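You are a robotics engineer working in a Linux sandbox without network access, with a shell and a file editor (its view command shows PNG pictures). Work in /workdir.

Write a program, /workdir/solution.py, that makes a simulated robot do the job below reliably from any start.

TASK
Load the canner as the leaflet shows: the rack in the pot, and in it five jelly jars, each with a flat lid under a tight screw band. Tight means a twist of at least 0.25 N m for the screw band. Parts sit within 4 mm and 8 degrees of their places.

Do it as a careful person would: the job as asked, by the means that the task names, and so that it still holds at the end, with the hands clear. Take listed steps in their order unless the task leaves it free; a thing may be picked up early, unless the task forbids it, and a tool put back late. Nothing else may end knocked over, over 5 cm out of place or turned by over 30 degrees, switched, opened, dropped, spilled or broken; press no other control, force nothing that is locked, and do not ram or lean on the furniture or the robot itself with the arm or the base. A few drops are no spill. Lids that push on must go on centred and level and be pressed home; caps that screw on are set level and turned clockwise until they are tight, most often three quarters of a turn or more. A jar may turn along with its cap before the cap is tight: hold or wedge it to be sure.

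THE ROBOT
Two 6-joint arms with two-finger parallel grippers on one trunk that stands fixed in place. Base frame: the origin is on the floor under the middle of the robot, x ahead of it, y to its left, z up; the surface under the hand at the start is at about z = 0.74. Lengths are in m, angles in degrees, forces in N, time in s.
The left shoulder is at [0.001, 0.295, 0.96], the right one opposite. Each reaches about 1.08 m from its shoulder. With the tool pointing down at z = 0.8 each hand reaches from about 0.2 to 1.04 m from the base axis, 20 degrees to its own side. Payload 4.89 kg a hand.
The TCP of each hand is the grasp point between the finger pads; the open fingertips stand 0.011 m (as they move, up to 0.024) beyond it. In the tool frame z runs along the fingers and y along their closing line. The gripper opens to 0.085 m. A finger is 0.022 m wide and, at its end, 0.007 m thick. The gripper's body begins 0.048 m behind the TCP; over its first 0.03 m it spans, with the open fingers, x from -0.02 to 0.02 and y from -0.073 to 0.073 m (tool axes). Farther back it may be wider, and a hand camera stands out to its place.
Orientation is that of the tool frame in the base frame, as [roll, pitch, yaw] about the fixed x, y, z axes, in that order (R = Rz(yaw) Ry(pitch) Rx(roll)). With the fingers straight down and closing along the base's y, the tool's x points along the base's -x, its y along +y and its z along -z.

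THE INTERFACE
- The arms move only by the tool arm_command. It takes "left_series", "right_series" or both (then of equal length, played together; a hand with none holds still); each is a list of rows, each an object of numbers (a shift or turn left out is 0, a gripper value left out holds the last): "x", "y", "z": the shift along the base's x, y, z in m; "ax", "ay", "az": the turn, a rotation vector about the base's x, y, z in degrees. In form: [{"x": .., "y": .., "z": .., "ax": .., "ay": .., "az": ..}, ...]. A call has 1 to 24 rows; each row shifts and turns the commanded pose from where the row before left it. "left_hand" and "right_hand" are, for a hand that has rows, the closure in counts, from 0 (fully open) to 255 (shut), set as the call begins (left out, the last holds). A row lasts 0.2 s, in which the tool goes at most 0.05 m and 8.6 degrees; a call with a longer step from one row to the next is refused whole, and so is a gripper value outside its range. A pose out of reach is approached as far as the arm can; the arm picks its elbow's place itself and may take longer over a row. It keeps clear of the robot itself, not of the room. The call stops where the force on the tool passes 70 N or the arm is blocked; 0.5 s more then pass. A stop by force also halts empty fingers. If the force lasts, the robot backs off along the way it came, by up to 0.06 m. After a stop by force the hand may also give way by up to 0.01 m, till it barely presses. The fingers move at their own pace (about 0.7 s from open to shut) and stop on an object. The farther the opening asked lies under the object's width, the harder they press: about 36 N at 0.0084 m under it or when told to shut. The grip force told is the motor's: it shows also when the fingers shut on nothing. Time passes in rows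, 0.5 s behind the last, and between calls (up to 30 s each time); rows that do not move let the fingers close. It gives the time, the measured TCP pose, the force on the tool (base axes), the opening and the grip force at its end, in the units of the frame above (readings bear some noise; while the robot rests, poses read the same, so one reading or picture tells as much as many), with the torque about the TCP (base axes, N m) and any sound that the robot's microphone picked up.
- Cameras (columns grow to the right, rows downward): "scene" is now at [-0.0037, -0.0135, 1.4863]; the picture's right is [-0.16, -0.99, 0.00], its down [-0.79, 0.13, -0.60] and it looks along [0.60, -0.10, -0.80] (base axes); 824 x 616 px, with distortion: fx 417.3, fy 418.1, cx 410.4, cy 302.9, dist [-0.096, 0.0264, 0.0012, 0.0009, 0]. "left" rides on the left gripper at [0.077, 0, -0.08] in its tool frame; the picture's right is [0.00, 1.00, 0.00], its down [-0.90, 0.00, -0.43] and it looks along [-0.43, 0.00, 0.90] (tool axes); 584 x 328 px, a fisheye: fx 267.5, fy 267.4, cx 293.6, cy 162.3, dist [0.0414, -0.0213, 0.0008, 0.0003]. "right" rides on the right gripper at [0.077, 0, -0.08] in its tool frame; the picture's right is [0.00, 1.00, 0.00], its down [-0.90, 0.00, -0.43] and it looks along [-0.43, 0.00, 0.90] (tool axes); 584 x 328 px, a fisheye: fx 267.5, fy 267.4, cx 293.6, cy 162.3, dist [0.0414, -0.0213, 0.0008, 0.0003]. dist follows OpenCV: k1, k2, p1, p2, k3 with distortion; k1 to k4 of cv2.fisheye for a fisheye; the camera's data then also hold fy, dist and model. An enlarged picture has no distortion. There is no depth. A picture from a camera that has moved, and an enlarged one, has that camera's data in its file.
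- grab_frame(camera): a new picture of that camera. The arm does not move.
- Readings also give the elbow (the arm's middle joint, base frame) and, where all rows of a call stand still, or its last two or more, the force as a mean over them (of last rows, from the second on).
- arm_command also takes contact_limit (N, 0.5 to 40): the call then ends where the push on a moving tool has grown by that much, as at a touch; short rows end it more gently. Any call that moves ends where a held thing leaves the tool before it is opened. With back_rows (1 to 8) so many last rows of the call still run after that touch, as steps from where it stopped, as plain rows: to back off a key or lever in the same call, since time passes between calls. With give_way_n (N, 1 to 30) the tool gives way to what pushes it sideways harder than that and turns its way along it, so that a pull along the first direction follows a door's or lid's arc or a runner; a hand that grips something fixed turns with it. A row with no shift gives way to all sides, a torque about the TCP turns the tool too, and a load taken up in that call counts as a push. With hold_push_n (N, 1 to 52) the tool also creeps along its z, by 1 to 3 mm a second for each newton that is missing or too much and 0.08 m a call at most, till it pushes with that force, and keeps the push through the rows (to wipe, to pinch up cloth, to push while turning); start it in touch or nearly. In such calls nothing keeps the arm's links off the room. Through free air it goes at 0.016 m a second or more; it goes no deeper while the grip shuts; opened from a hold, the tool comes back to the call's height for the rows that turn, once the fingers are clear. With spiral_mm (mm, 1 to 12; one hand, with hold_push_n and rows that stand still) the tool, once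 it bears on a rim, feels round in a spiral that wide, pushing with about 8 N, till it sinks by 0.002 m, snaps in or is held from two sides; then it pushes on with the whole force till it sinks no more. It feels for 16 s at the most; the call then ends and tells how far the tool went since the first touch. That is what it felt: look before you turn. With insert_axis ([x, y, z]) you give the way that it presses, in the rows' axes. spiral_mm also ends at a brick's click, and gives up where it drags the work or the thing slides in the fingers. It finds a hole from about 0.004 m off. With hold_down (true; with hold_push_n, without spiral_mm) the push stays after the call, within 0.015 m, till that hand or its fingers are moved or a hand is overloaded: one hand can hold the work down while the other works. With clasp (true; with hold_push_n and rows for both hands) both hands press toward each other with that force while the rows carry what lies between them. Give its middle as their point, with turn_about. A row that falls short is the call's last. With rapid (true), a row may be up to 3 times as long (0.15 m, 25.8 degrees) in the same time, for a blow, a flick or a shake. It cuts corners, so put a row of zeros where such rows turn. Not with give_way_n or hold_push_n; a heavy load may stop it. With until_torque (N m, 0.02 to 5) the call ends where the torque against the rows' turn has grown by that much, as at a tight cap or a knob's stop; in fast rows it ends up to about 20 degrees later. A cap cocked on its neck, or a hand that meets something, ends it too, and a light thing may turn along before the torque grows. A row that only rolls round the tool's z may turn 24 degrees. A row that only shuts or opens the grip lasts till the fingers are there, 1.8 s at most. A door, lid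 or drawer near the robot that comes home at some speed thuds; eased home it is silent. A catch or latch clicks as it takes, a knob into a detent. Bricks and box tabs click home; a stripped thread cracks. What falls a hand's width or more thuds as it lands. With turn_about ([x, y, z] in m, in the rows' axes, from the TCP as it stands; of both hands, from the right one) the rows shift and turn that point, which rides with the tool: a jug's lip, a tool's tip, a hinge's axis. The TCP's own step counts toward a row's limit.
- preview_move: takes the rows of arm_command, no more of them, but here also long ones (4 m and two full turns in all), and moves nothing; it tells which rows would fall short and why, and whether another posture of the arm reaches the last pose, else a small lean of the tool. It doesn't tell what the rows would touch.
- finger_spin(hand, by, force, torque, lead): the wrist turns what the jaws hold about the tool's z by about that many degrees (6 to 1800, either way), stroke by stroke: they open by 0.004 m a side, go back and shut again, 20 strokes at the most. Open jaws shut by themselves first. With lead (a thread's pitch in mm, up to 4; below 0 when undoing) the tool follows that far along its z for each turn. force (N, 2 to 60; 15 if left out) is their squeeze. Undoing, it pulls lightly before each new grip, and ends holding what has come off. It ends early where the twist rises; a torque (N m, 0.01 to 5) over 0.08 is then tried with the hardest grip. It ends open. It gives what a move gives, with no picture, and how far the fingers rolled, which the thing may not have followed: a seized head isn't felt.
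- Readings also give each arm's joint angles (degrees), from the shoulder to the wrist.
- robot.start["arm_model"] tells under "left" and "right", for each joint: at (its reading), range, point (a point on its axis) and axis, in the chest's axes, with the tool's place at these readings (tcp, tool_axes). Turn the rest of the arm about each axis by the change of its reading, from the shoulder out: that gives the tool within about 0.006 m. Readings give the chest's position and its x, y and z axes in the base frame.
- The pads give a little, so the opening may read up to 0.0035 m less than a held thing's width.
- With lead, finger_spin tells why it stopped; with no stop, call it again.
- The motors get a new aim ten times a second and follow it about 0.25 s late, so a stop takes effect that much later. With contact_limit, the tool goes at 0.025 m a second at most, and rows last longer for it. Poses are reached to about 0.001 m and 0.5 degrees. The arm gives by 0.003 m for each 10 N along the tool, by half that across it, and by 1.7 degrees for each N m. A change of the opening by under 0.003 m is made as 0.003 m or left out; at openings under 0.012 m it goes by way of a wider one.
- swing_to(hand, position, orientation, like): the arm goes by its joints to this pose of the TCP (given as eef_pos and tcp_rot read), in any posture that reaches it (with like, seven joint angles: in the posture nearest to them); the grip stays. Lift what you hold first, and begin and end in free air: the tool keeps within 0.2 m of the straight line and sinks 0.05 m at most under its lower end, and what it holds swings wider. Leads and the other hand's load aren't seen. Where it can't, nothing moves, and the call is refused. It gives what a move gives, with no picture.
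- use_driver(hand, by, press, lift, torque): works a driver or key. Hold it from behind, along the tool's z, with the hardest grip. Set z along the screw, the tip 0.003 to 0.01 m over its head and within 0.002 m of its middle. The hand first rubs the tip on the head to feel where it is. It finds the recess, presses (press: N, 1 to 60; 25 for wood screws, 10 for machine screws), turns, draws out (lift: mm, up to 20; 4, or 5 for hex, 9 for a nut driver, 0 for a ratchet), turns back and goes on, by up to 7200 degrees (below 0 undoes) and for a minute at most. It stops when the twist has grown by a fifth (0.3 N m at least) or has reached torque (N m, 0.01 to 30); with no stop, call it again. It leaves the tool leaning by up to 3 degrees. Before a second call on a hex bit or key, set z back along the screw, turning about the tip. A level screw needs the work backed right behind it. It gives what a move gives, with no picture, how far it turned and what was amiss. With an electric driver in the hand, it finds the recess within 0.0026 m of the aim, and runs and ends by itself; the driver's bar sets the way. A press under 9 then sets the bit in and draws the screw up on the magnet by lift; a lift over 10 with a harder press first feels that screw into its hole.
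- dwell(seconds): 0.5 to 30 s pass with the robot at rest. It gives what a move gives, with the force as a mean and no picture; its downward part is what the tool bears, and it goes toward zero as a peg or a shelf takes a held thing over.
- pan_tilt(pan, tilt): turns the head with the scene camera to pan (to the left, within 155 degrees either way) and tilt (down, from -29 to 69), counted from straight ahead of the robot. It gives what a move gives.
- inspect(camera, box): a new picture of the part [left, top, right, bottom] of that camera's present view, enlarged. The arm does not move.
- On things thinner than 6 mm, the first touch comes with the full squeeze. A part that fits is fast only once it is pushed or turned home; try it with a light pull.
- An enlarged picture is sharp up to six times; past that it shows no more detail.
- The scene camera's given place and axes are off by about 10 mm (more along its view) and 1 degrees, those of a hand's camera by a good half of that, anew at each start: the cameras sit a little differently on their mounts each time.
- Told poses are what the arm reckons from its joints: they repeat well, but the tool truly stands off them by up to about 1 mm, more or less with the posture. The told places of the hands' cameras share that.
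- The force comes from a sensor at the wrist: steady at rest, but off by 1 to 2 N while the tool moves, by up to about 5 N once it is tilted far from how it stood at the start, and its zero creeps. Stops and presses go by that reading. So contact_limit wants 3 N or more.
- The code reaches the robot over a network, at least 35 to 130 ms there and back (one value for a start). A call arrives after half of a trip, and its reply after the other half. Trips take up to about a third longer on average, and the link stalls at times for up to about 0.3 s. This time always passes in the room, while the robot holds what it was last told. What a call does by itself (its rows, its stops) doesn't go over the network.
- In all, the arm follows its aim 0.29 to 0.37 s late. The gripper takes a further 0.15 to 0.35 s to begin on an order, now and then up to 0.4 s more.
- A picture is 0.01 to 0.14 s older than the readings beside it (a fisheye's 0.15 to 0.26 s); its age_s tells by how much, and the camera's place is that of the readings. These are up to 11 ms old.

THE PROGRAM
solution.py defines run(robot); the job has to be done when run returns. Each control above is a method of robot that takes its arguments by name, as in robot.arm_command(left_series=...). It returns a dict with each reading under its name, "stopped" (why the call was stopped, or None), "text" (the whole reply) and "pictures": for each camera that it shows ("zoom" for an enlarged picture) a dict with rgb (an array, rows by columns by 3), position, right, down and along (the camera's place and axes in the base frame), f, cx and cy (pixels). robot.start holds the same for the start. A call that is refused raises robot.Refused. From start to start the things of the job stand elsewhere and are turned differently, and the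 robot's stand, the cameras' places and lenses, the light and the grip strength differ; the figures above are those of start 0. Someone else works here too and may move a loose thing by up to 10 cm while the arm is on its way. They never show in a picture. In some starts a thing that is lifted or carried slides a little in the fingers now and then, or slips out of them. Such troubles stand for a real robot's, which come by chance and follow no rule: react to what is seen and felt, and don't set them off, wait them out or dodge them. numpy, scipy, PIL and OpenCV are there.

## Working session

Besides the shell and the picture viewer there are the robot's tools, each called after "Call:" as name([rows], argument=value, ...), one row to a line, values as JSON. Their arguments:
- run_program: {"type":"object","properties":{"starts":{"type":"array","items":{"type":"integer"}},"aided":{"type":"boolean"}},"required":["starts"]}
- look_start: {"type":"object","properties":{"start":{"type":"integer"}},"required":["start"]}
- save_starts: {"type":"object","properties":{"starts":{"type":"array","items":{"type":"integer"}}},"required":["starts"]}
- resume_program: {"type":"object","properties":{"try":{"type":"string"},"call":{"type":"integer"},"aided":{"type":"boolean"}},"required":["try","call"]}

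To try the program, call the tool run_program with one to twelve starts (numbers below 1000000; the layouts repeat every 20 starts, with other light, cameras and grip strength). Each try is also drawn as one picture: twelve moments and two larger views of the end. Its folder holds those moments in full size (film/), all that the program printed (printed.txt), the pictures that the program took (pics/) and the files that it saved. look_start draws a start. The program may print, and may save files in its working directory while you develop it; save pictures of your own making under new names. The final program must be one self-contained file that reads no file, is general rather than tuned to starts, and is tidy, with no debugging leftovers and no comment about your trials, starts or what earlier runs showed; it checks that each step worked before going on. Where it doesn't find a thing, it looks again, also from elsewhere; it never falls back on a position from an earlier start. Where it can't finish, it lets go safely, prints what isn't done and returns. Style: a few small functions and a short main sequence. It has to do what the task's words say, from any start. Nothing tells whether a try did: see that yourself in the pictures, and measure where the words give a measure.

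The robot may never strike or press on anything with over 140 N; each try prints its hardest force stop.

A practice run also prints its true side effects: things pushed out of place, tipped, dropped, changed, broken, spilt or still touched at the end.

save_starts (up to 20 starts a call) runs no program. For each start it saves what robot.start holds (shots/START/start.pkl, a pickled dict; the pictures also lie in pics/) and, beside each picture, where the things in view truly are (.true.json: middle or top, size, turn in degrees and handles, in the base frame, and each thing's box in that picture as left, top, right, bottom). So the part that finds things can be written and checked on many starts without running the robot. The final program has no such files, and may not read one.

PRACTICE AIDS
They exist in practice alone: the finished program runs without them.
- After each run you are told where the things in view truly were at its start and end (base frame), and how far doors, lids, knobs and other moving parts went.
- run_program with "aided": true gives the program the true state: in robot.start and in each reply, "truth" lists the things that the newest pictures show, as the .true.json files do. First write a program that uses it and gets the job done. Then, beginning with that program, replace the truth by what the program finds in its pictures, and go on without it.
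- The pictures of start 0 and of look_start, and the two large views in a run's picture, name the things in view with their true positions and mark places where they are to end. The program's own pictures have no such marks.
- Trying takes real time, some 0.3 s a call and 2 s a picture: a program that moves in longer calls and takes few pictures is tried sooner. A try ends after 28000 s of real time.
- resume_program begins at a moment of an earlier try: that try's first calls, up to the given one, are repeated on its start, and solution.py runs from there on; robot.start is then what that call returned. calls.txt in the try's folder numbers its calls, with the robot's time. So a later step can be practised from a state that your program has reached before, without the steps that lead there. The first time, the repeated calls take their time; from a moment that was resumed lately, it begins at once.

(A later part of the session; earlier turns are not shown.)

Call:
run_program(starts=[14,17,3], aided=true)

```text
start 14: the program ran to its end; ended at 204 s after 141 calls; force stops 0; side effects: none; picture: runs/018_start14/film.png
truly, at the start (base frame, m): canner pot middle [0.593, -0.073, 0.79], turned -88.0 degrees; jar rack middle [0.733, 0.272, 0.81], turned -37.0 degrees; jelly jar middle [0.409, -0.153, 0.779], turned -87.0 degrees; flat lid middle [0.684, -0.288, 0.763], turned -93.0 degrees; jelly jar middle [0.393, -0.278, 0.779], turned -154.0 degrees; flat lid middle [0.68, -0.373, 0.763], turned -93.0 degrees; jelly jar middle [0.429, -0.483, 0.779], turned 83.0 degrees; flat lid middle [0.676, -0.458, 0.763], turned -93.0 degrees; jelly jar middle [0.409, -0.385, 0.779], turned -43.0 degrees; flat lid middle [0.598, -0.326,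 0.763], turned -93.0 degrees; jelly jar middle [0.484, -0.29, 0.779], turned 99.0 degrees; flat lid middle [0.594, -0.412, 0.763], turned -93.0 degrees; screw band middle [0.387, -0.057, 0.748], turned -109.0 degrees; screw band middle [0.396, 0.047, 0.748], turned -61.0 degrees; screw band middle [0.427, 0.143, 0.748], turned -87.0 degrees; screw band middle [0.399, 0.259, 0.748], turned 153.0 degrees
truly, at the end (base frame, m): canner pot middle [0.593, -0.073, 0.79], turned -88.0 degrees; jar rack middle [0.593, -0.074, 0.814], turned -87.0 degrees; jelly jar middle [0.621, -0.147, 0.793], turned -47.0 degrees; flat lid middle [0.684, -0.288, 0.763], turned -93.0 degrees; jelly jar middle [0.613, 0.002, 0.793], turned -130.0 degrees; flat lid middle [0.68, -0.373, 0.763], turned -93.0 degrees; jelly jar middle [0.527, -0.029, 0.793], turned 81.0 degrees; flat lid middle [0.676, -0.458, 0.763], turned -93.0 degrees; jelly jar middle [0.671, -0.069, 0.793], turned -7.0 degrees; flat lid middle [0.598, -0.326, 0.763], turned -93.0 degrees; jelly jar middle [0.532, -0.123, 0.793], turned 98.0 degrees; flat lid middle [0.594, -0.412, 0.763], turned -93.0 degrees; screw band middle [0.387, -0.057, 0.748], turned -109.0 degrees; screw band middle [0.396, 0.047, 0.748], turned -61.0 degrees; screw band middle [0.427, 0.143, 0.748], turned -87.0 degrees; screw band middle [0.399, 0.259, 0.748], turned 153.0 degrees
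^^^^^^^^^^^^^^^^^^^^^^^^^^^^
  File "solution.py", line 677, in approach
    centre = exactly(view, kind, nearest(view, kind, centre, canner.pot))
  File "solution.py", line 465, in exactly
    raise Trouble(f'the {kind.name} does not show clearly')
<run_path>.Trouble: the lid does not show clearly

start 17: the program ran to its end; ended at 537 s after 351 calls; force stops 0; side effects: none; picture: runs/018_start17/film.png
truly, at the start (base frame, m): canner pot middle [0.807, -0.067, 0.79], turned -99.0 degrees; jar rack middle [0.899, 0.375, 0.81], turned -103.0 degrees; jelly jar middle [0.593, -0.171, 0.779], turned -94.0 degrees; flat lid middle [0.916, -0.338, 0.763], turned -90.0 degrees; jelly jar middle [0.6, -0.255, 0.779], turned -95.0 degrees; flat lid middle [0.916, -0.423, 0.763], turned -90.0 degrees; jelly jar middle [0.704, -0.359, 0.779], turned -172.0 degrees; flat lid middle [0.916, -0.508, 0.763], turned -90.0 degrees; jelly jar middle [0.749, -0.618, 0.779], turned -140.0 degrees; flat lid middle [0.832, -0.38, 0.763], turned -90.0 degrees; jelly jar middle [0.692, -0.477, 0.779], turned 53.0 degrees; flat lid middle [0.832, -0.466, 0.763], turned -90.0 degrees; screw band middle [0.599, -0.021, 0.748], turned -96.0 degrees; screw band middle [0.608, 0.073, 0.748], turned -96.0 degrees; screw band middle [0.594, 0.161, 0.748], turned -90.0 degrees; screw band middle [0.624, 0.259, 0.748], turned -99.0 degrees
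truly, at the end (base frame, m): canner pot middle [0.808, -0.067, 0.79], turned -99.0 degrees; jar rack middle [0.807, -0.066, 0.814], turned -99.0 degrees; jelly jar middle [0.883, -0.077, 0.793], turned -67.0 degrees; flat lid middle [0.844, 0.005, 0.833], turned -92.0 degrees; jelly jar middle [0.843, 0.003, 0.793], turned -94.0 degrees; flat lid middle [0.754, -0.012, 0.833], turned -89.0 degrees; jelly jar middle [0.752, -0.011, 0.793], turned -170.0 degrees; flat lid middle [0.876, -0.086, 0.833], turned -96.0 degrees; jelly jar middle [0.82, -0.143, 0.793], turned -138.0 degrees; flat lid middle [0.821, -0.145, 0.833], turned -87.0 degrees; jelly jar middle [0.738, -0.102, 0.793], turned 56.0 degrees; flat lid middle [0.741, -0.101, 0.833], turned -92.0 degrees; screw band middle [0.599, -0.021, 0.748], turned -96.0 degrees; screw band middle [0.608, 0.073, 0.748], turned -96.0 degrees; screw band middle [0.594, 0.161, 0.748], turned -90.0 degrees; screw band middle [0.626, 0.261, 0.748], turned -97.0 degrees
n retry
    return step(arm, *args)
  File "solution.py", line 734, in place
    target = set_down(arm, kind, canner, number, setting)
  File "solution.py", line 724, in set_down
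    raise Trouble(f'the {kind.name} does not go into its place')
<run_path>.Trouble: the band does not go into its place

start 3: the program ran to its end; ended at 203 s after 141 calls; force stops 0; side effects: none; picture: runs/018_start3/film.png
truly, at the start (base frame, m): canner pot middle [0.7, 0.007, 0.79], turned -87.0 degrees; jar rack middle [0.679, 0.312, 0.81], turned 3.0 degrees; jelly jar middle [0.49, -0.033, 0.779], turned 154.0 degrees; flat lid middle [0.789, -0.223, 0.763], turned -86.0 degrees; jelly jar middle [0.596, -0.211, 0.779], turned -96.0 degrees; flat lid middle [0.794, -0.307, 0.763], turned -86.0 degrees; jelly jar middle [0.502, -0.188, 0.779], turned 81.0 degrees; flat lid middle [0.8, -0.392, 0.763], turned -86.0 degrees; jelly jar middle [0.522, -0.483, 0.779], turned -55.0 degrees; flat lid middle [0.708, -0.27, 0.763], turned -86.0 degrees; jelly jar middle [0.578, -0.349, 0.779], turned -69.0 degrees; flat lid middle [0.713, -0.356, 0.763], turned -86.0 degrees; screw band middle [0.498, 0.07, 0.748], turned -83.0 degrees; screw band middle [0.47, 0.159, 0.748], turned -110.0 degrees; screw band middle [0.482, 0.257, 0.748], turned -83.0 degrees; screw band middle [0.503, 0.36, 0.748], turned -99.0 degrees
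truly, at the end (base frame, m): canner pot middle [0.7, 0.007, 0.79], turned -87.0 degrees; jar rack middle [0.701, 0.006, 0.814], turned -11.0 degrees; jelly jar middle [0.78, 0.016, 0.793], turned 153.0 degrees; flat lid middle [0.789, -0.223, 0.763], turned -86.0 degrees; jelly jar middle [0.633, 0.043, 0.793], turned -95.0 degrees; flat lid middle [0.794, -0.307, 0.763], turned -86.0 degrees; jelly jar middle [0.716, 0.083, 0.793], turned 82.0 degrees; flat lid middle [0.8, -0.392, 0.763], turned -86.0 degrees; jelly jar middle [0.645, -0.048, 0.793], turned -54.0 degrees; flat lid middle [0.708, -0.27, 0.763], turned -86.0 degrees; jelly jar middle [0.735, -0.066, 0.793], turned -69.0 degrees; flat lid middle [0.713, -0.356, 0.763], turned -86.0 degrees; screw band middle [0.498, 0.07, 0.748], turned -83.0 degrees; screw band middle [0.47, 0.159, 0.748], turned -110.0 degrees; screw band middle [0.482, 0.257, 0.748], turned -83.0 degrees; screw band middle [0.503, 0.36, 0.748], turned -99.0 degrees
^^^^^^^^^^^^^^^^^^^^^^^^^^^^
  File "solution.py", line 677, in approach
    centre = exactly(view, kind, nearest(view, kind, centre, canner.pot))
  File "solution.py", line 465, in exactly
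    raise Trouble(f'the {kind.name} does not show clearly')
<run_path>.Trouble: the lid does not show clearly
```

```bash
cd /workdir/runs; for d in 018_*; do echo == $d; grep -E "^  #|real time|Trouble|Error|TRUE|mount" $d/log.txt | grep -v "# plan" | sed -E 's/^  # //; s/ +/ /g' | cut -c1-110 | tr '\n' ';' | sed 's/;in hand/\nin hand/g; s/;height/\nheight/g' | tail -40; echo; done
```

```text
== 018_start14
 mount [ 3.1 -1.3 -1.9] [ 0.19 0.49 -0.22] misfit 0.3;rack off [ 0.0006 -0.0007 -0.087 ] 0.7449848100350778; mount [ 2.4 -0.9 11.8] [-0.19 0.43 -0.36] misfit 0.4
in hand [-1.1 0. -0.3];left -0.2;placed [0.3 0.6 0. ]
in hand [ 1. -0.1 -0. ];left 0.1;placed [0.1 1. 0. ]
in hand [ 0.7 0.9 -0.3];left -0.7;placed [-0.6 1.5 0. ]
in hand [-0.7 0.6 0.6];left 0.2;placed [ 0. -0.8 0. ]
in hand [ 0.1 -0.5 0.6];left 0.5;placed [ 0.5 -0.3 0. ];trouble place the lid does not show clearly;trouble place the lid does not show clearly;trouble place the lid does not show clearly;trouble place the lid does not show clearly; raise Trouble(f'the {kind.name} does not show clearly');<run_path>.Trouble: the lid does not show clearly;real time 659.6979374885559 cpu 15.652136081;
== 018_start17
 mount [-4.8 -2.9 6.1] [ 0.55 0.55 -0.45] misfit 0.3;rack off [ 0.0019 0.0008 -0.087 ] 0.06507952006737128;rack off [ 0.0001 -0.0001 -0.087 ] -0.03459496265593032; mount [ 1.3 -0.4 4.5] [ 0.08 0.75 -0.97] misfit 0.7
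in hand [ 1.4 -0.3 -0.6];left -0.2;placed [-0.3 0. 0. ]
in hand [ 0.7 -0. -0.3];left 0.2;placed [0.5 0.9 0. ]
in hand [0.3 0.3 0.9];left 0.2;placed [0.6 0.6 0. ]
in hand [-0.6 0.6 0.6];left 0.4;placed [0.6 0. 0. ]
in hand [ 0.3 -1.5 -0.3];left 0.6;placed [0.3 0.9 0. ]
in hand [-2.1 1. 3.6];left 2.5;placed [2.1 0.3 0. ]
in hand [-2.1 -1.6 3.9];left -0.7;placed [2.1 1.2 0. ]
in hand [-1.5 1.5 2.7];left 1.7;placed [ 1.7 -0.5 0. ]
in hand [-3.4 0. 3.3];left 1.8;placed [3. 0. 0.]
in hand [-1.7 0.4 2.7];left 0.8;placed [2.1 0. 0. ]
in hand [-0.3 1.5 3.9];left 3.1;placed [ 1.2 -0.8 0. ]
in hand [-1. 1.3 0.9];left 6.6;left 6.8;left 11.1;left 9.0;left 5.5;trouble place the band does not go into its place
in hand [0.1 0.9 0.3];left 6.3;left 4.8;left 12.6;left 3.8;placed [-8.1 2.8 0. ]
in hand [-17.4 5.4 10.5];left 17.8;left 16.8;left 14.8;left 15.0;left 14.9;trouble place the band does not go into its place
in hand [ 0.5 0.2 -0.3];left 11.5;left 10.6;left 10.2;left 11.2;left 9.4;trouble place the band does not go into its place
in hand [-0.5 1.3 0.9];left 15.1;left 13.1;left 13.7;left 13.4;left 13.2;trouble place the band does not go into its place; raise Trouble(f'the {kind.name} does not go into its place');<run_path>.Trouble: the band does not go into its place;real time 2209.555059194565 cpu 18.218675202;
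== 018_start3
 mount [3.3 1.9 4.8] [ 0.22 0.12 -0.21] misfit 0.2;rack off [ 0.0015 -0.0009 -0.087 ] 4.409112956979115; mount [-1.5 -1.5 -5.7] [-0.05 0.24 -0.9 ] misfit 0.7
in hand [ 0.9 -0.3 -0.3];left 0.3;placed [0.6 0.3 0. ]
in hand [-0.4 0.6 0.6];left 0.5;placed [0.6 0. 0. ]
in hand [-0.1 -0.3 0. ];left 0.3;placed [-0.3 -0.2 0. ]
in hand [-0.7 0.5 -0.6];left -0.3;placed [ 0.3 -1.2 0. ]
in hand [-0.8 -1.3 -0.6];left -0.4;placed [ 0.7 -0.3 0. ];trouble place the lid does not show clearly;trouble place the lid does not show clearly;trouble place the lid does not show clearly;trouble place the lid does not show clearly; raise Trouble(f'the {kind.name} does not show clearly');<run_path>.Trouble: the lid does not show clearly;real time 657.1314907073975 cpu 15.198447783;
```

```bash
cd /workdir/dev; wc -l src/*; cat src/a_head.py src/b_vision.py
```

```text
   47 src/a_head.py
  186 src/b_vision.py
  185 src/c_arm.py
  395 src/d_job.py
  144 src/z_dev.py
  957 total
"""Load the canner: rack into the pot, five jars into its rings, a lid and a tight band on each."""
import math
from collections import namedtuple
from contextlib import contextmanager

import cv2
import numpy as np
from scipy import ndimage
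from scipy.optimize import least_squares
from scipy.spatial.transform import Rotation

UP = np.array([0.0, 0.0, 1.0])
STILL = np.zeros(6)
TRAVEL_Z, RACK_TRAVEL_Z, LOOK_Z, UPRIGHT_REACH = 0.925, 0.995, 1.0, 0.9
POT_RADIUS, PLATE_IN_POT, KNOB_TOP = 0.127, 0.754, 0.884
DOT_PITCH, SEAT_CIRCLE, RING_HEIGHT = 0.013, 0.078, 0.027

# The bands are turned by the fingertips on their tops, pressed down so that the jar's foot does not turn.
SCREW_OPENING, SEATED_TCP, THREAD_PITCH, STROKE = 0.041, 0.8583, 0.004, 320
RUNNING_PUSH, HOLDING_PUSH, TIGHT = 17, 63, 0.31

# A round thing as the cameras see it, by a circle at height z where it waits. That circle stands out by
# each of the tints (weights on log colours) between two radii, on all but `hidden` of 24 sides.
Kind = namedtuple('Kind', 'name z tints inside outside hidden edges')
# One of its edges: the tint by which the inner side stands out (None for any), its height above the circle,
# and how far it climbs in a turn if it is a thread.
Edge = namedtuple('Edge', 'radius tint rise pitch', defaults=(None, 0, 0))
RED, PALE = np.array([1.0, -1.0, 0.0]), np.array([0.0, 0.5, 0.5])
POT = Kind('pot', 0.841, [(-2.2, 0, 2.2)], 0.11, 0.145, 8, [Edge(0.1205), Edge(POT_RADIUS)])
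RACK = Kind('rack', 0.750, [(-4, 0, 4)], 0.105, 0.135, 4, [])
JAR = Kind('jar', 0.807, [2.8 * RED], 0.016, 0.030, 2,
           [Edge(*side, rise, THREAD_PITCH) for side in ((0.0247, -PALE), (0.0263, PALE)) for rise in (0, THREAD_PITCH)])
LID = Kind('lid', 0.764, [(-4, 0, 4), (0, 0, 3)], 0.014, 0.033, 2, [Edge(0.0176, -RED), Edge(0.0186, RED)])
BAND = Kind('band', 0.756, [(-12, 18, -6)], 0.025, 0.040, 2, [Edge(0.0215), Edge(0.027)])
RING_EDGES = [Edge(0.0305, rise=RING_HEIGHT), Edge(0.0335, rise=RING_HEIGHT)]

# How a thing is held: the jaws' opening round it and on it; how far its held point lies beyond the TCP
# and above its circle; its top above that circle; its circle's height in place, and how deep it goes in.
Grip = namedtuple('Grip', 'opening squeeze depth rise top seated entry')
GRIPS = {'rack': Grip(0.060, 0.015, 0.006, 0.121, 0.130, PLATE_IN_POT, 0.087),
         'jar': Grip(0.072, 0.048, 0.008, -0.010, 0.011, 0.821, 0.029),
         'lid': Grip(0.062, 0.049, 0.017, -0.001, 0.0, 0.834, 0.004),
         'band': Grip(0.070, 0.052, 0.014, -0.0045, 0.0, 0.8415, 0.009)}


class Trouble(Exception):
    """A step did not work."""


# ---------------------------------------------------------------- seeing

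class View:
    """A picture with its camera's geometry; mount corrects the camera's told pose."""

    def __init__(self, picture, mount=np.zeros(6)):
        told = Rotation.from_matrix(np.column_stack([picture[k] for k in ('right', 'down', 'along')]))
        self.picture, self.logs = picture, np.log(picture['rgb'].astype(np.float32) + 10)
        self.origin = np.array(picture['position']) + told.apply(mount[:3])
        self.axes = (told * Rotation.from_rotvec(mount[3:])).as_matrix()
        self.focal = np.array([picture['f'], picture.get('fy', picture['f'])])
        self.middle = np.array([picture['cx'], picture['cy']])

    def project(self, points):
        local = (points - self.origin) @ self.axes
        x, y = np.moveaxis(local[..., :2] / np.maximum(local[..., 2:], 1e-3), -1, 0)
        r2, k = x * x + y * y + 1e-12, self.picture.get('dist')
        if self.picture.get('model') == 'fisheye':
            angle = np.arctan(np.sqrt(r2))
            gain = angle * np.polyval([*k[3::-1], 1], angle ** 2) / np.sqrt(r2)
            x, y = x * gain, y * gain
        elif self.picture.get('model'):
            gain = np.polyval([k[4], k[1], k[0], 1], np.minimum(r2, 2.5))
            x, y = (x * gain + 2 * k[2] * x * y + k[3] * (r2 + 2 * x * x),
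                    y * gain + 2 * k[3] * x * y + k[2] * (r2 + 2 * y * y))
        return np.stack([x, y], -1) * self.focal + self.middle

    def colours(self, points):
        """Log colours at a 2-D array of points, NaN outside the picture."""
        return cv2.remap(self.logs, self.project(points).astype(np.float32), None, cv2.INTER_LINEAR,
                         borderValue=[math.nan] * 3)

    def from_above(self, middle, half, step):
        """The level plane through middle as a map: its points and their log colours."""
        ticks = np.arange(-half, half + step / 2, step)
        points = np.stack(np.broadcast_arrays(middle[0] + ticks[:, None], middle[1] + ticks, middle[2]), -1)
        return points, self.colours(points)


def heading(degrees):
    angle = np.radians(degrees)
    return np.stack([np.cos(angle), np.sin(angle), 0 * angle], -1)


def bearing(way):
    return math.degrees(math.atan2(way[1], way[0]))


def apart(a, b):
    return math.hypot(a[0] - b[0], a[1] - b[1])


def at_height(point, z):
    return np.array([point[0], point[1], z])


def spot(view, kind, middle, half):
    """Rough places of things of a kind, best first: circles whose colour stands out on most sides."""
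    step = kind.outside / 16
    points, colours = view.from_above(middle, half + kind.outside, step)
    shades = cv2.GaussianBlur(colours, (5, 5), 1) @ np.float32(kind.tints).T
    shades = np.pad(shades, ((16, 16), (16, 16), (0, 0)), constant_values=math.nan)

    def shifted(offset):
        i, j = 16 + np.rint(offset[:2] / step).astype(int)
        return shades[i:i + len(points), j:j + len(points)]

    contrast = np.nan_to_num([(shifted(way * kind.inside) - shifted(way * kind.outside)).min(-1)
                              for way in heading(np.arange(0, 360, 15))], nan=-1)
    score = np.sort(contrast, 0)[kind.hidden:kind.hidden + 8].mean(0)
    peaks = (score == ndimage.maximum_filter(score, 25)) & (score > LIMIT)
    peaks &= np.linalg.norm(points[..., :2] - middle[:2], axis=-1) < half
    SC[:]=np.sort(score[peaks])[::-1]
    return list(points[peaks][np.argsort(-score[peaks])])
SC=[];LIMIT=1


def edge_support(view, edges, centres, gap, phase=0):
    """How well the edges show round each of the centres, from 0 to 1; a thread begins at the phase."""
    turns = np.arange(60) / 60
    ways, support = heading(phase + 360 * turns), 0
    for edge in edges:
        line = edge.radius * ways + np.outer(edge.rise + edge.pitch * turns, UP)
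        inner, outer = (view.colours(centres[:, None] + line + side * gap * ways) for side in (-1, 1))
        step = np.linalg.norm(inner - outer, axis=-1) if edge.tint is None else (inner - outer) @ edge.tint
        support += np.tanh(np.nan_to_num(step).clip(0) / 0.4).mean(1)
    return support / len(edges)


def fit_circle(view, kind, guess, window=0.006, free_height=False):
    """The exact centre of a round thing near guess, or None if it does not show there."""
    sight = (guess - view.origin) / (guess - view.origin)[2]

    def best_fit(phase):
        centre, spacing, ticks = np.array(guess), window / 5, range(-5, 6)
        while spacing > 0.00008:
            steps = [(i, j, 0) + 2 * k * sight for i in ticks for j in ticks for k in (ticks if free_height else [0])]
            centres = centre + np.array(steps) * spacing
            support = edge_support(view, kind.edges, centres, max(spacing, 0.0005), phase)
            centre, spacing, ticks = centres[support.argmax()], spacing / 2, range(-2, 3)
        return support.max(), centre

    support, centre = max(map(best_fit, range(0, 360, 45) if kind.edges[0].pitch else [0]), key=lambda fit: fit[0])
    SUP[:]=[support]
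    return centre if support > MINSUP else None
SUP=[];MINSUP=0.1


def rack_dots(view, middle):
    """The dark dots on the rack's plate, whose middle is about there."""
    points, colours = view.from_above(middle, 0.125, 0.0005)
    grey = colours[..., :2].mean(-1)
    dark = np.nan_to_num(cv2.GaussianBlur(grey, (0, 0), 7) - cv2.GaussianBlur(grey, (0, 0), 2.5))
    inside = np.linalg.norm(points - middle, axis=-1) < 0.11
    i, j = np.nonzero((dark == ndimage.maximum_filter(dark, 13)) & (dark > 0.15) & inside)
    shifts = [(after - before) / (4 * dark[i, j] - 2 * after - 2 * before + 1e-9) for before, after in
              ((dark[i - 1, j], dark[i + 1, j]), (dark[i, j - 1], dark[i, j + 1]))]
    return points[i, j] + 0.0005 * np.column_stack([*shifts, 0 * i])


def seats(centre, yaw):
    return centre + SEAT_CIRCLE * heading(yaw + 72 * np.arange(5))


def dot_grid(dots, middle):
    """The dots that lie on one square grid, and their cells in it as complex numbers."""
    grids = np.array([heading(np.array([angle, angle + 90])).T / (DOT_PITCH * scale)
                      for angle in np.arange(0, 90, 0.5) for scale in np.arange(0.95, 1.055, 0.01)])
    waves = np.exp(2j * math.pi * (dots - middle) @ grids).sum(1)
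    best = np.abs(waves).sum(1).argmax()
    cells = (dots - middle) @ grids[best] - np.angle(waves[best]) / (2 * math.pi)
    fits = np.abs(cells - cells.round()).max(1) < 0.2
    return dots[fits], cells[fits].round() @ [1, 1j]


Rack = namedtuple('Rack', 'centre yaw dots pixels')


def fit_rack(view, middle, yaw=None):
    """The rack's centre and a ring's bearing, with its dots in its own axes and in the picture.

    The grid leaves open which dot is the middle: the rings tell, or else the known middle and yaw."""
    candidates = rack_dots(view, middle)
    dots, cells = dot_grid(candidates, middle)
    if len(dots) < 15 + 0.25 * len(candidates):
        return None
    pitch, origin = np.polyfit(cells, dots @ [1, 1j, 0], 1)
    racks = []
    for cell in (i + 1j * j for i in (-1, 0, 1) for j in (-1, 0, 1)):
        for turn in (1, 1j, -1, -1j):
            centre, own = origin + pitch * cell, (cells - cell) / turn * DOT_PITCH
            racks.append(Rack(np.array([centre.real, centre.imag, middle[2]]), np.angle(pitch * turn, deg=True),
                              np.column_stack([own.real, own.imag, 0 * own.real]), view.project(dots)))
    if yaw is None:
        return max(racks, key=lambda r: edge_support(view, RING_EDGES, seats(r.centre, r.yaw), 0.001).sum())
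    return min(racks, key=lambda r: np.linalg.norm(seats(r.centre, r.yaw) - seats(middle, yaw)))


def handle_bearing(view, pot):
    """The line through the pot's two handles: blue bars that stand off its wall."""
    angles = np.arange(0, 360.0)
    bars = pot - 0.015 * UP + np.linspace(-0.028, 0.028, 15)[:, None, None] * heading(angles + 90)
    inner, bar, outer = (view.colours(bars + r * heading(angles)) @ [-1, 0, 1] for r in (0.140, 0.149, 0.158))
    score = np.nan_to_num(bar - np.maximum(inner, outer)).clip(0).mean(0)
    return angles[ndimage.gaussian_filter1d(score[:180] + score[180:], 3, mode='wrap').argmax()]


def fit_mount(sightings):
    """The camera's mount that explains the rack's dots in several (picture, rack) pairs, and the misfit.

    Each picture may be off by a little more, as the arm stands a little off its told pose."""
    first = sightings[0][1]

    def misfits(x):
        centre, turn, slack = np.append(x[6:8], first.centre[2]), Rotation.from_rotvec(x[8] * UP), x[9:].reshape(-1, 6)
        errors = [View(picture, x[:6] + off).project(centre + turn.apply(rack.dots)) - rack.pixels
                  for (picture, rack), off in zip(sightings, slack)]
        return np.concatenate([*errors, np.vstack([slack, x[:6] / 8]) * np.repeat([200, 50], 3)], axis=None)

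    guess = [*np.zeros(6), *first.centre[:2], math.radians(first.yaw), *np.zeros(6 * len(sightings))]
    x = least_squares(misfits, guess, loss='soft_l1', f_scale=0.5, x_scale=0.01, max_nfev=30).x
    FIT[:]=x
    return x[:6], np.abs(x[9:].reshape(-1, 6)[:, :3]).max()
FIT=[]
```

```bash
cd /workdir/dev; cat src/c_arm.py
```

```text
# ---------------------------------------------------------------- moving

def tool_axes(yaw, tilt):
    """Fingers down; at yaw 0 the camera is on the robot's side, and tilt leans the tips toward the yaw."""
    return Rotation.from_euler('ZY', [yaw, 180 - tilt], degrees=True)


class Arm:
    """One arm with its camera. Each move is reckoned from the measured pose."""

    def __init__(self, robot, side):
        self.robot, self.side, self.reply = robot, side, robot.start
        self.sign = 1 if side == 'left' else -1
        self.shoulder = np.array([0.06, 0.42 * self.sign, 0.96])
        self.mount, self.commanded = np.zeros(6), self.axes
        height, width, _ = robot.start['pictures'][side]['rgb'].shape
        self.zoom_box = [width // 2 - 120, height - 240, width // 2 + 120, height]

    def reading(self, name):
        return np.array(self.reply[f'{self.side}_{name}'])

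    @property
    def tcp(self):
        return self.reading('eef_pos')

    @property
    def axes(self):
        return Rotation.from_euler('xyz', self.reading('tcp_rot'), degrees=True)

    def azimuth(self, point):
        """The direction of the arm's plane with the hand there; the wrist turns half a turn either way of it."""
        return bearing(point - self.shoulder) + self.sign * math.degrees(math.asin(0.134 / apart(point, self.shoulder)))

    def stance(self):
        """The tool's yaw, counted as the wrist is wound, and its tilt."""
        _, jaws, fingers = self.axes.as_matrix().T
        plane = self.azimuth(self.tcp)
        yaw = plane + (bearing(jaws) - 90 - plane + 180) % 360 - 180
        return yaw, math.degrees(math.asin(fingers @ heading(yaw)))

    def reaches(self, tcp, axes):
        fingers = axes.apply(UP)
        wrist = tcp - 0.242 * fingers
        across = heading(self.azimuth(wrist) + 90)
        link = np.cross(fingers, across)
        return np.linalg.norm(wrist - 0.1 * link / np.linalg.norm(link) + 0.134 * self.sign * across - self.shoulder) < 0.803

    def send(self, rows, opening=None, **options):
        """Play rows of (shift, turn); True if the call ran to its end."""
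        if opening is not None:
            options[f'{self.side}_hand'] = round((0.0852 - opening) / 0.000333)
        series = [dict(zip(('x', 'y', 'z', 'ax', 'ay', 'az'), map(float, row))) for row in rows]
        self.reply = self.robot.arm_command(**{f'{self.side}_series': series}, **options)
        for row in rows:
            self.commanded = Rotation.from_rotvec(row[3:], degrees=True) * self.commanded
        if self.reply['stopped']:
            self.commanded = self.axes
        return not self.reply['stopped']

    def rows_to(self, points, stance, pace):
        """Rows along straight lines through the points, turning evenly to the stance on the way."""
        path, start = np.array([self.tcp, *points]), np.array(self.stance())
        lengths = np.cumsum([0, *np.linalg.norm(np.diff(path, axis=0), axis=1) + 1e-9])
        count = math.ceil(max(lengths[-1] / pace, np.linalg.norm(stance - start) / 8))
        rows, place, axes = [], self.tcp, self.axes
        for share in np.arange(1, count + 1) / count:
            new_place = np.array([np.interp(share * lengths[-1], lengths, column) for column in path.T])
            new_axes = tool_axes(*(start + share * (stance - start)))
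            turn = (new_axes * axes.inv()).as_rotvec(degrees=True)
            rows.append(np.append(new_place - place, turn * min(1, 8.5 / (np.linalg.norm(turn) + 1e-9))))
            place, axes = new_place, new_axes
        return rows

    def move(self, *points, stance=None, pace=0.045, **options):
        """Go through the points and come to rest; False if the move was stopped."""
        rows = self.rows_to(points, stance or self.stance(), pace) + [STILL]
        return all(self.send(rows[i:i + 24], **options) for i in range(0, len(rows), 24))

    def go(self, *points, **options):
        """A move through free air, which has to arrive."""
        for _ in range(4):
            self.move(*points, **options)
            if np.linalg.norm(self.tcp - points[-1]) < 0.005:
                return
            if np.linalg.norm(self.reading('force')) > 30:
                break
            points = points[-1:]
        raise Trouble(f'the {self.side} hand is held up on its way')

    def rise(self, z=TRAVEL_Z):
        if self.tcp[2] < z - 0.01:
            self.go(self.within_reach(at_height(self.tcp, z), self.stance()))

    def touch(self, point, limit=4):
        """Go slowly down to the point, or till the hand meets something; the height left."""
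        self.move(at_height(point, self.tcp[2] - 0.001), point, pace=0.005, contact_limit=limit)
        return self.tcp[2] - point[2]

    def roll(self, degrees, step, lead=0.0, **options):
        """Turn the upright tool on the spot, sinking by the lead for each turn; False if it was stopped."""
        count = math.ceil(abs(degrees) / step)
        row = np.append(lead / 360 * UP, self.commanded.apply(-UP)) * degrees / count
        return self.send([row] * count, **options)

    def jaws(self, opening):
        self.send([STILL], opening)

    def park(self):
        home = np.array([0.45, 0.42 * self.sign, 1.1])
        if np.linalg.norm(self.tcp - home) > 0.01:
            self.rise()
            self.go(home, stance=(0, 0))

    def within_reach(self, point, stance):
        while not self.reaches(point, tool_axes(*stance)):
            point = point - 0.003 * heading(bearing(point - self.shoulder))
        return point

    def look(self, zoom=False):
        if zoom:
            return View(self.robot.inspect(camera=self.side, box=self.zoom_box)['pictures']['zoom'], self.mount)
        return View(self.robot.grab_frame(camera=self.side)['pictures'][self.side], self.mount)

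    def look_from(self, point, z, turn=0, zoom=False):
        """A picture from above the point, or from as near to it as the arm reaches."""
        stance = self.azimuth(point) + turn, 0
        self.rise()
        self.go(self.within_reach(at_height(point, z), stance), stance=stance)
        return self.look(zoom)


# ---------------------------------------------------------------- planning

def fingertips(opening):
    """How far the fingertips stand beyond the TCP."""
    return np.interp(opening, [0.02, 0.045, 0.058, 0.085], [0.024, 0.021, 0.019, 0.011])


def hand_outline(opening):
    """Outer points of the fingers, the camera, the box opposite to it and the wrist, in tool axes."""
    fingers = [(i * half, j * (opening / 2 + out), fingertips(opening) - back) for i in (-1, 0, 1) for j in (-1, 1)
               for half, out, back in ((0.011, 0.008, 0), (0.011, 0.011, 0.02), (0.014, 0.02, 0.038), (0.02, 0.032, 0.06))]
    camera = [(x, y, -0.073) for x in (0.06, 0.078, 0.095) for y in (-0.02, 0, 0.02)]
    box = [(-0.056, y, -0.085) for y in (-0.03, -0.015, 0, 0.015, 0.03)]
    return np.vstack([fingers, camera, box, 0.06 * heading(np.arange(0, 360, 45)) - 0.22 * UP])


def clearance(points, obstacles):
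    """The least room between points and upright tubes (x, y, inner radius, outer radius, top)."""
    x, y, inner, outer, top = np.array(obstacles).T
    distance = np.hypot(points[:, :1] - x, points[:, 1:2] - y)
    return np.max([distance - outer, inner - distance, points[:, 2:] - top], axis=0).min()


def tcp_for(centre, grip, stance):
    """Where the TCP is when it holds a thing whose circle is at centre."""
    return centre + grip.rise * UP - tool_axes(*stance).apply(grip.depth * UP)


def best_yaw(arm, centre, grip, obstacles, tilt, like):
    """(room, yaw) for the roomiest yaw in reach at this tilt, among equals the nearest to like."""
    options = [(-1, -1, like)]
    for yaw in arm.azimuth(centre) + np.arange(-165, 166, 5):
        axes, tcp = tool_axes(yaw, tilt), tcp_for(centre, grip, (yaw, tilt))
        if arm.reaches(at_height(tcp, TRAVEL_Z), axes):
            room = clearance(tcp + axes.apply(hand_outline(grip.opening)), obstacles)
            options.append((min(room, 0.012) - 1e-5 * abs(yaw - like), room, yaw))
    return max(options)[1:]


def plan_carry(arm, grip, source, near_source, target, near_target):
    """Stances to take a thing and to set it down, with the least tilt that leaves room at both ends."""
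    plans = []
    for tilt in (0, 4, -4, 8, -8, 11, -11, 14, -14, 17, -17, 20):
        room_there, yaw_there = best_yaw(arm, target, grip, near_target, tilt, arm.stance()[0])
        room_here, yaw_here = best_yaw(arm, source, grip, near_source, tilt, yaw_there)
        plans.append((min(room_here, room_there), (yaw_here, tilt), (yaw_there, tilt)))
        if plans[-1][0] > 0.006:
            break
    room, taking, setting = max(plans)
    if room < -0.004:
        raise Trouble('there is no room for the hand')
    return taking, setting
```

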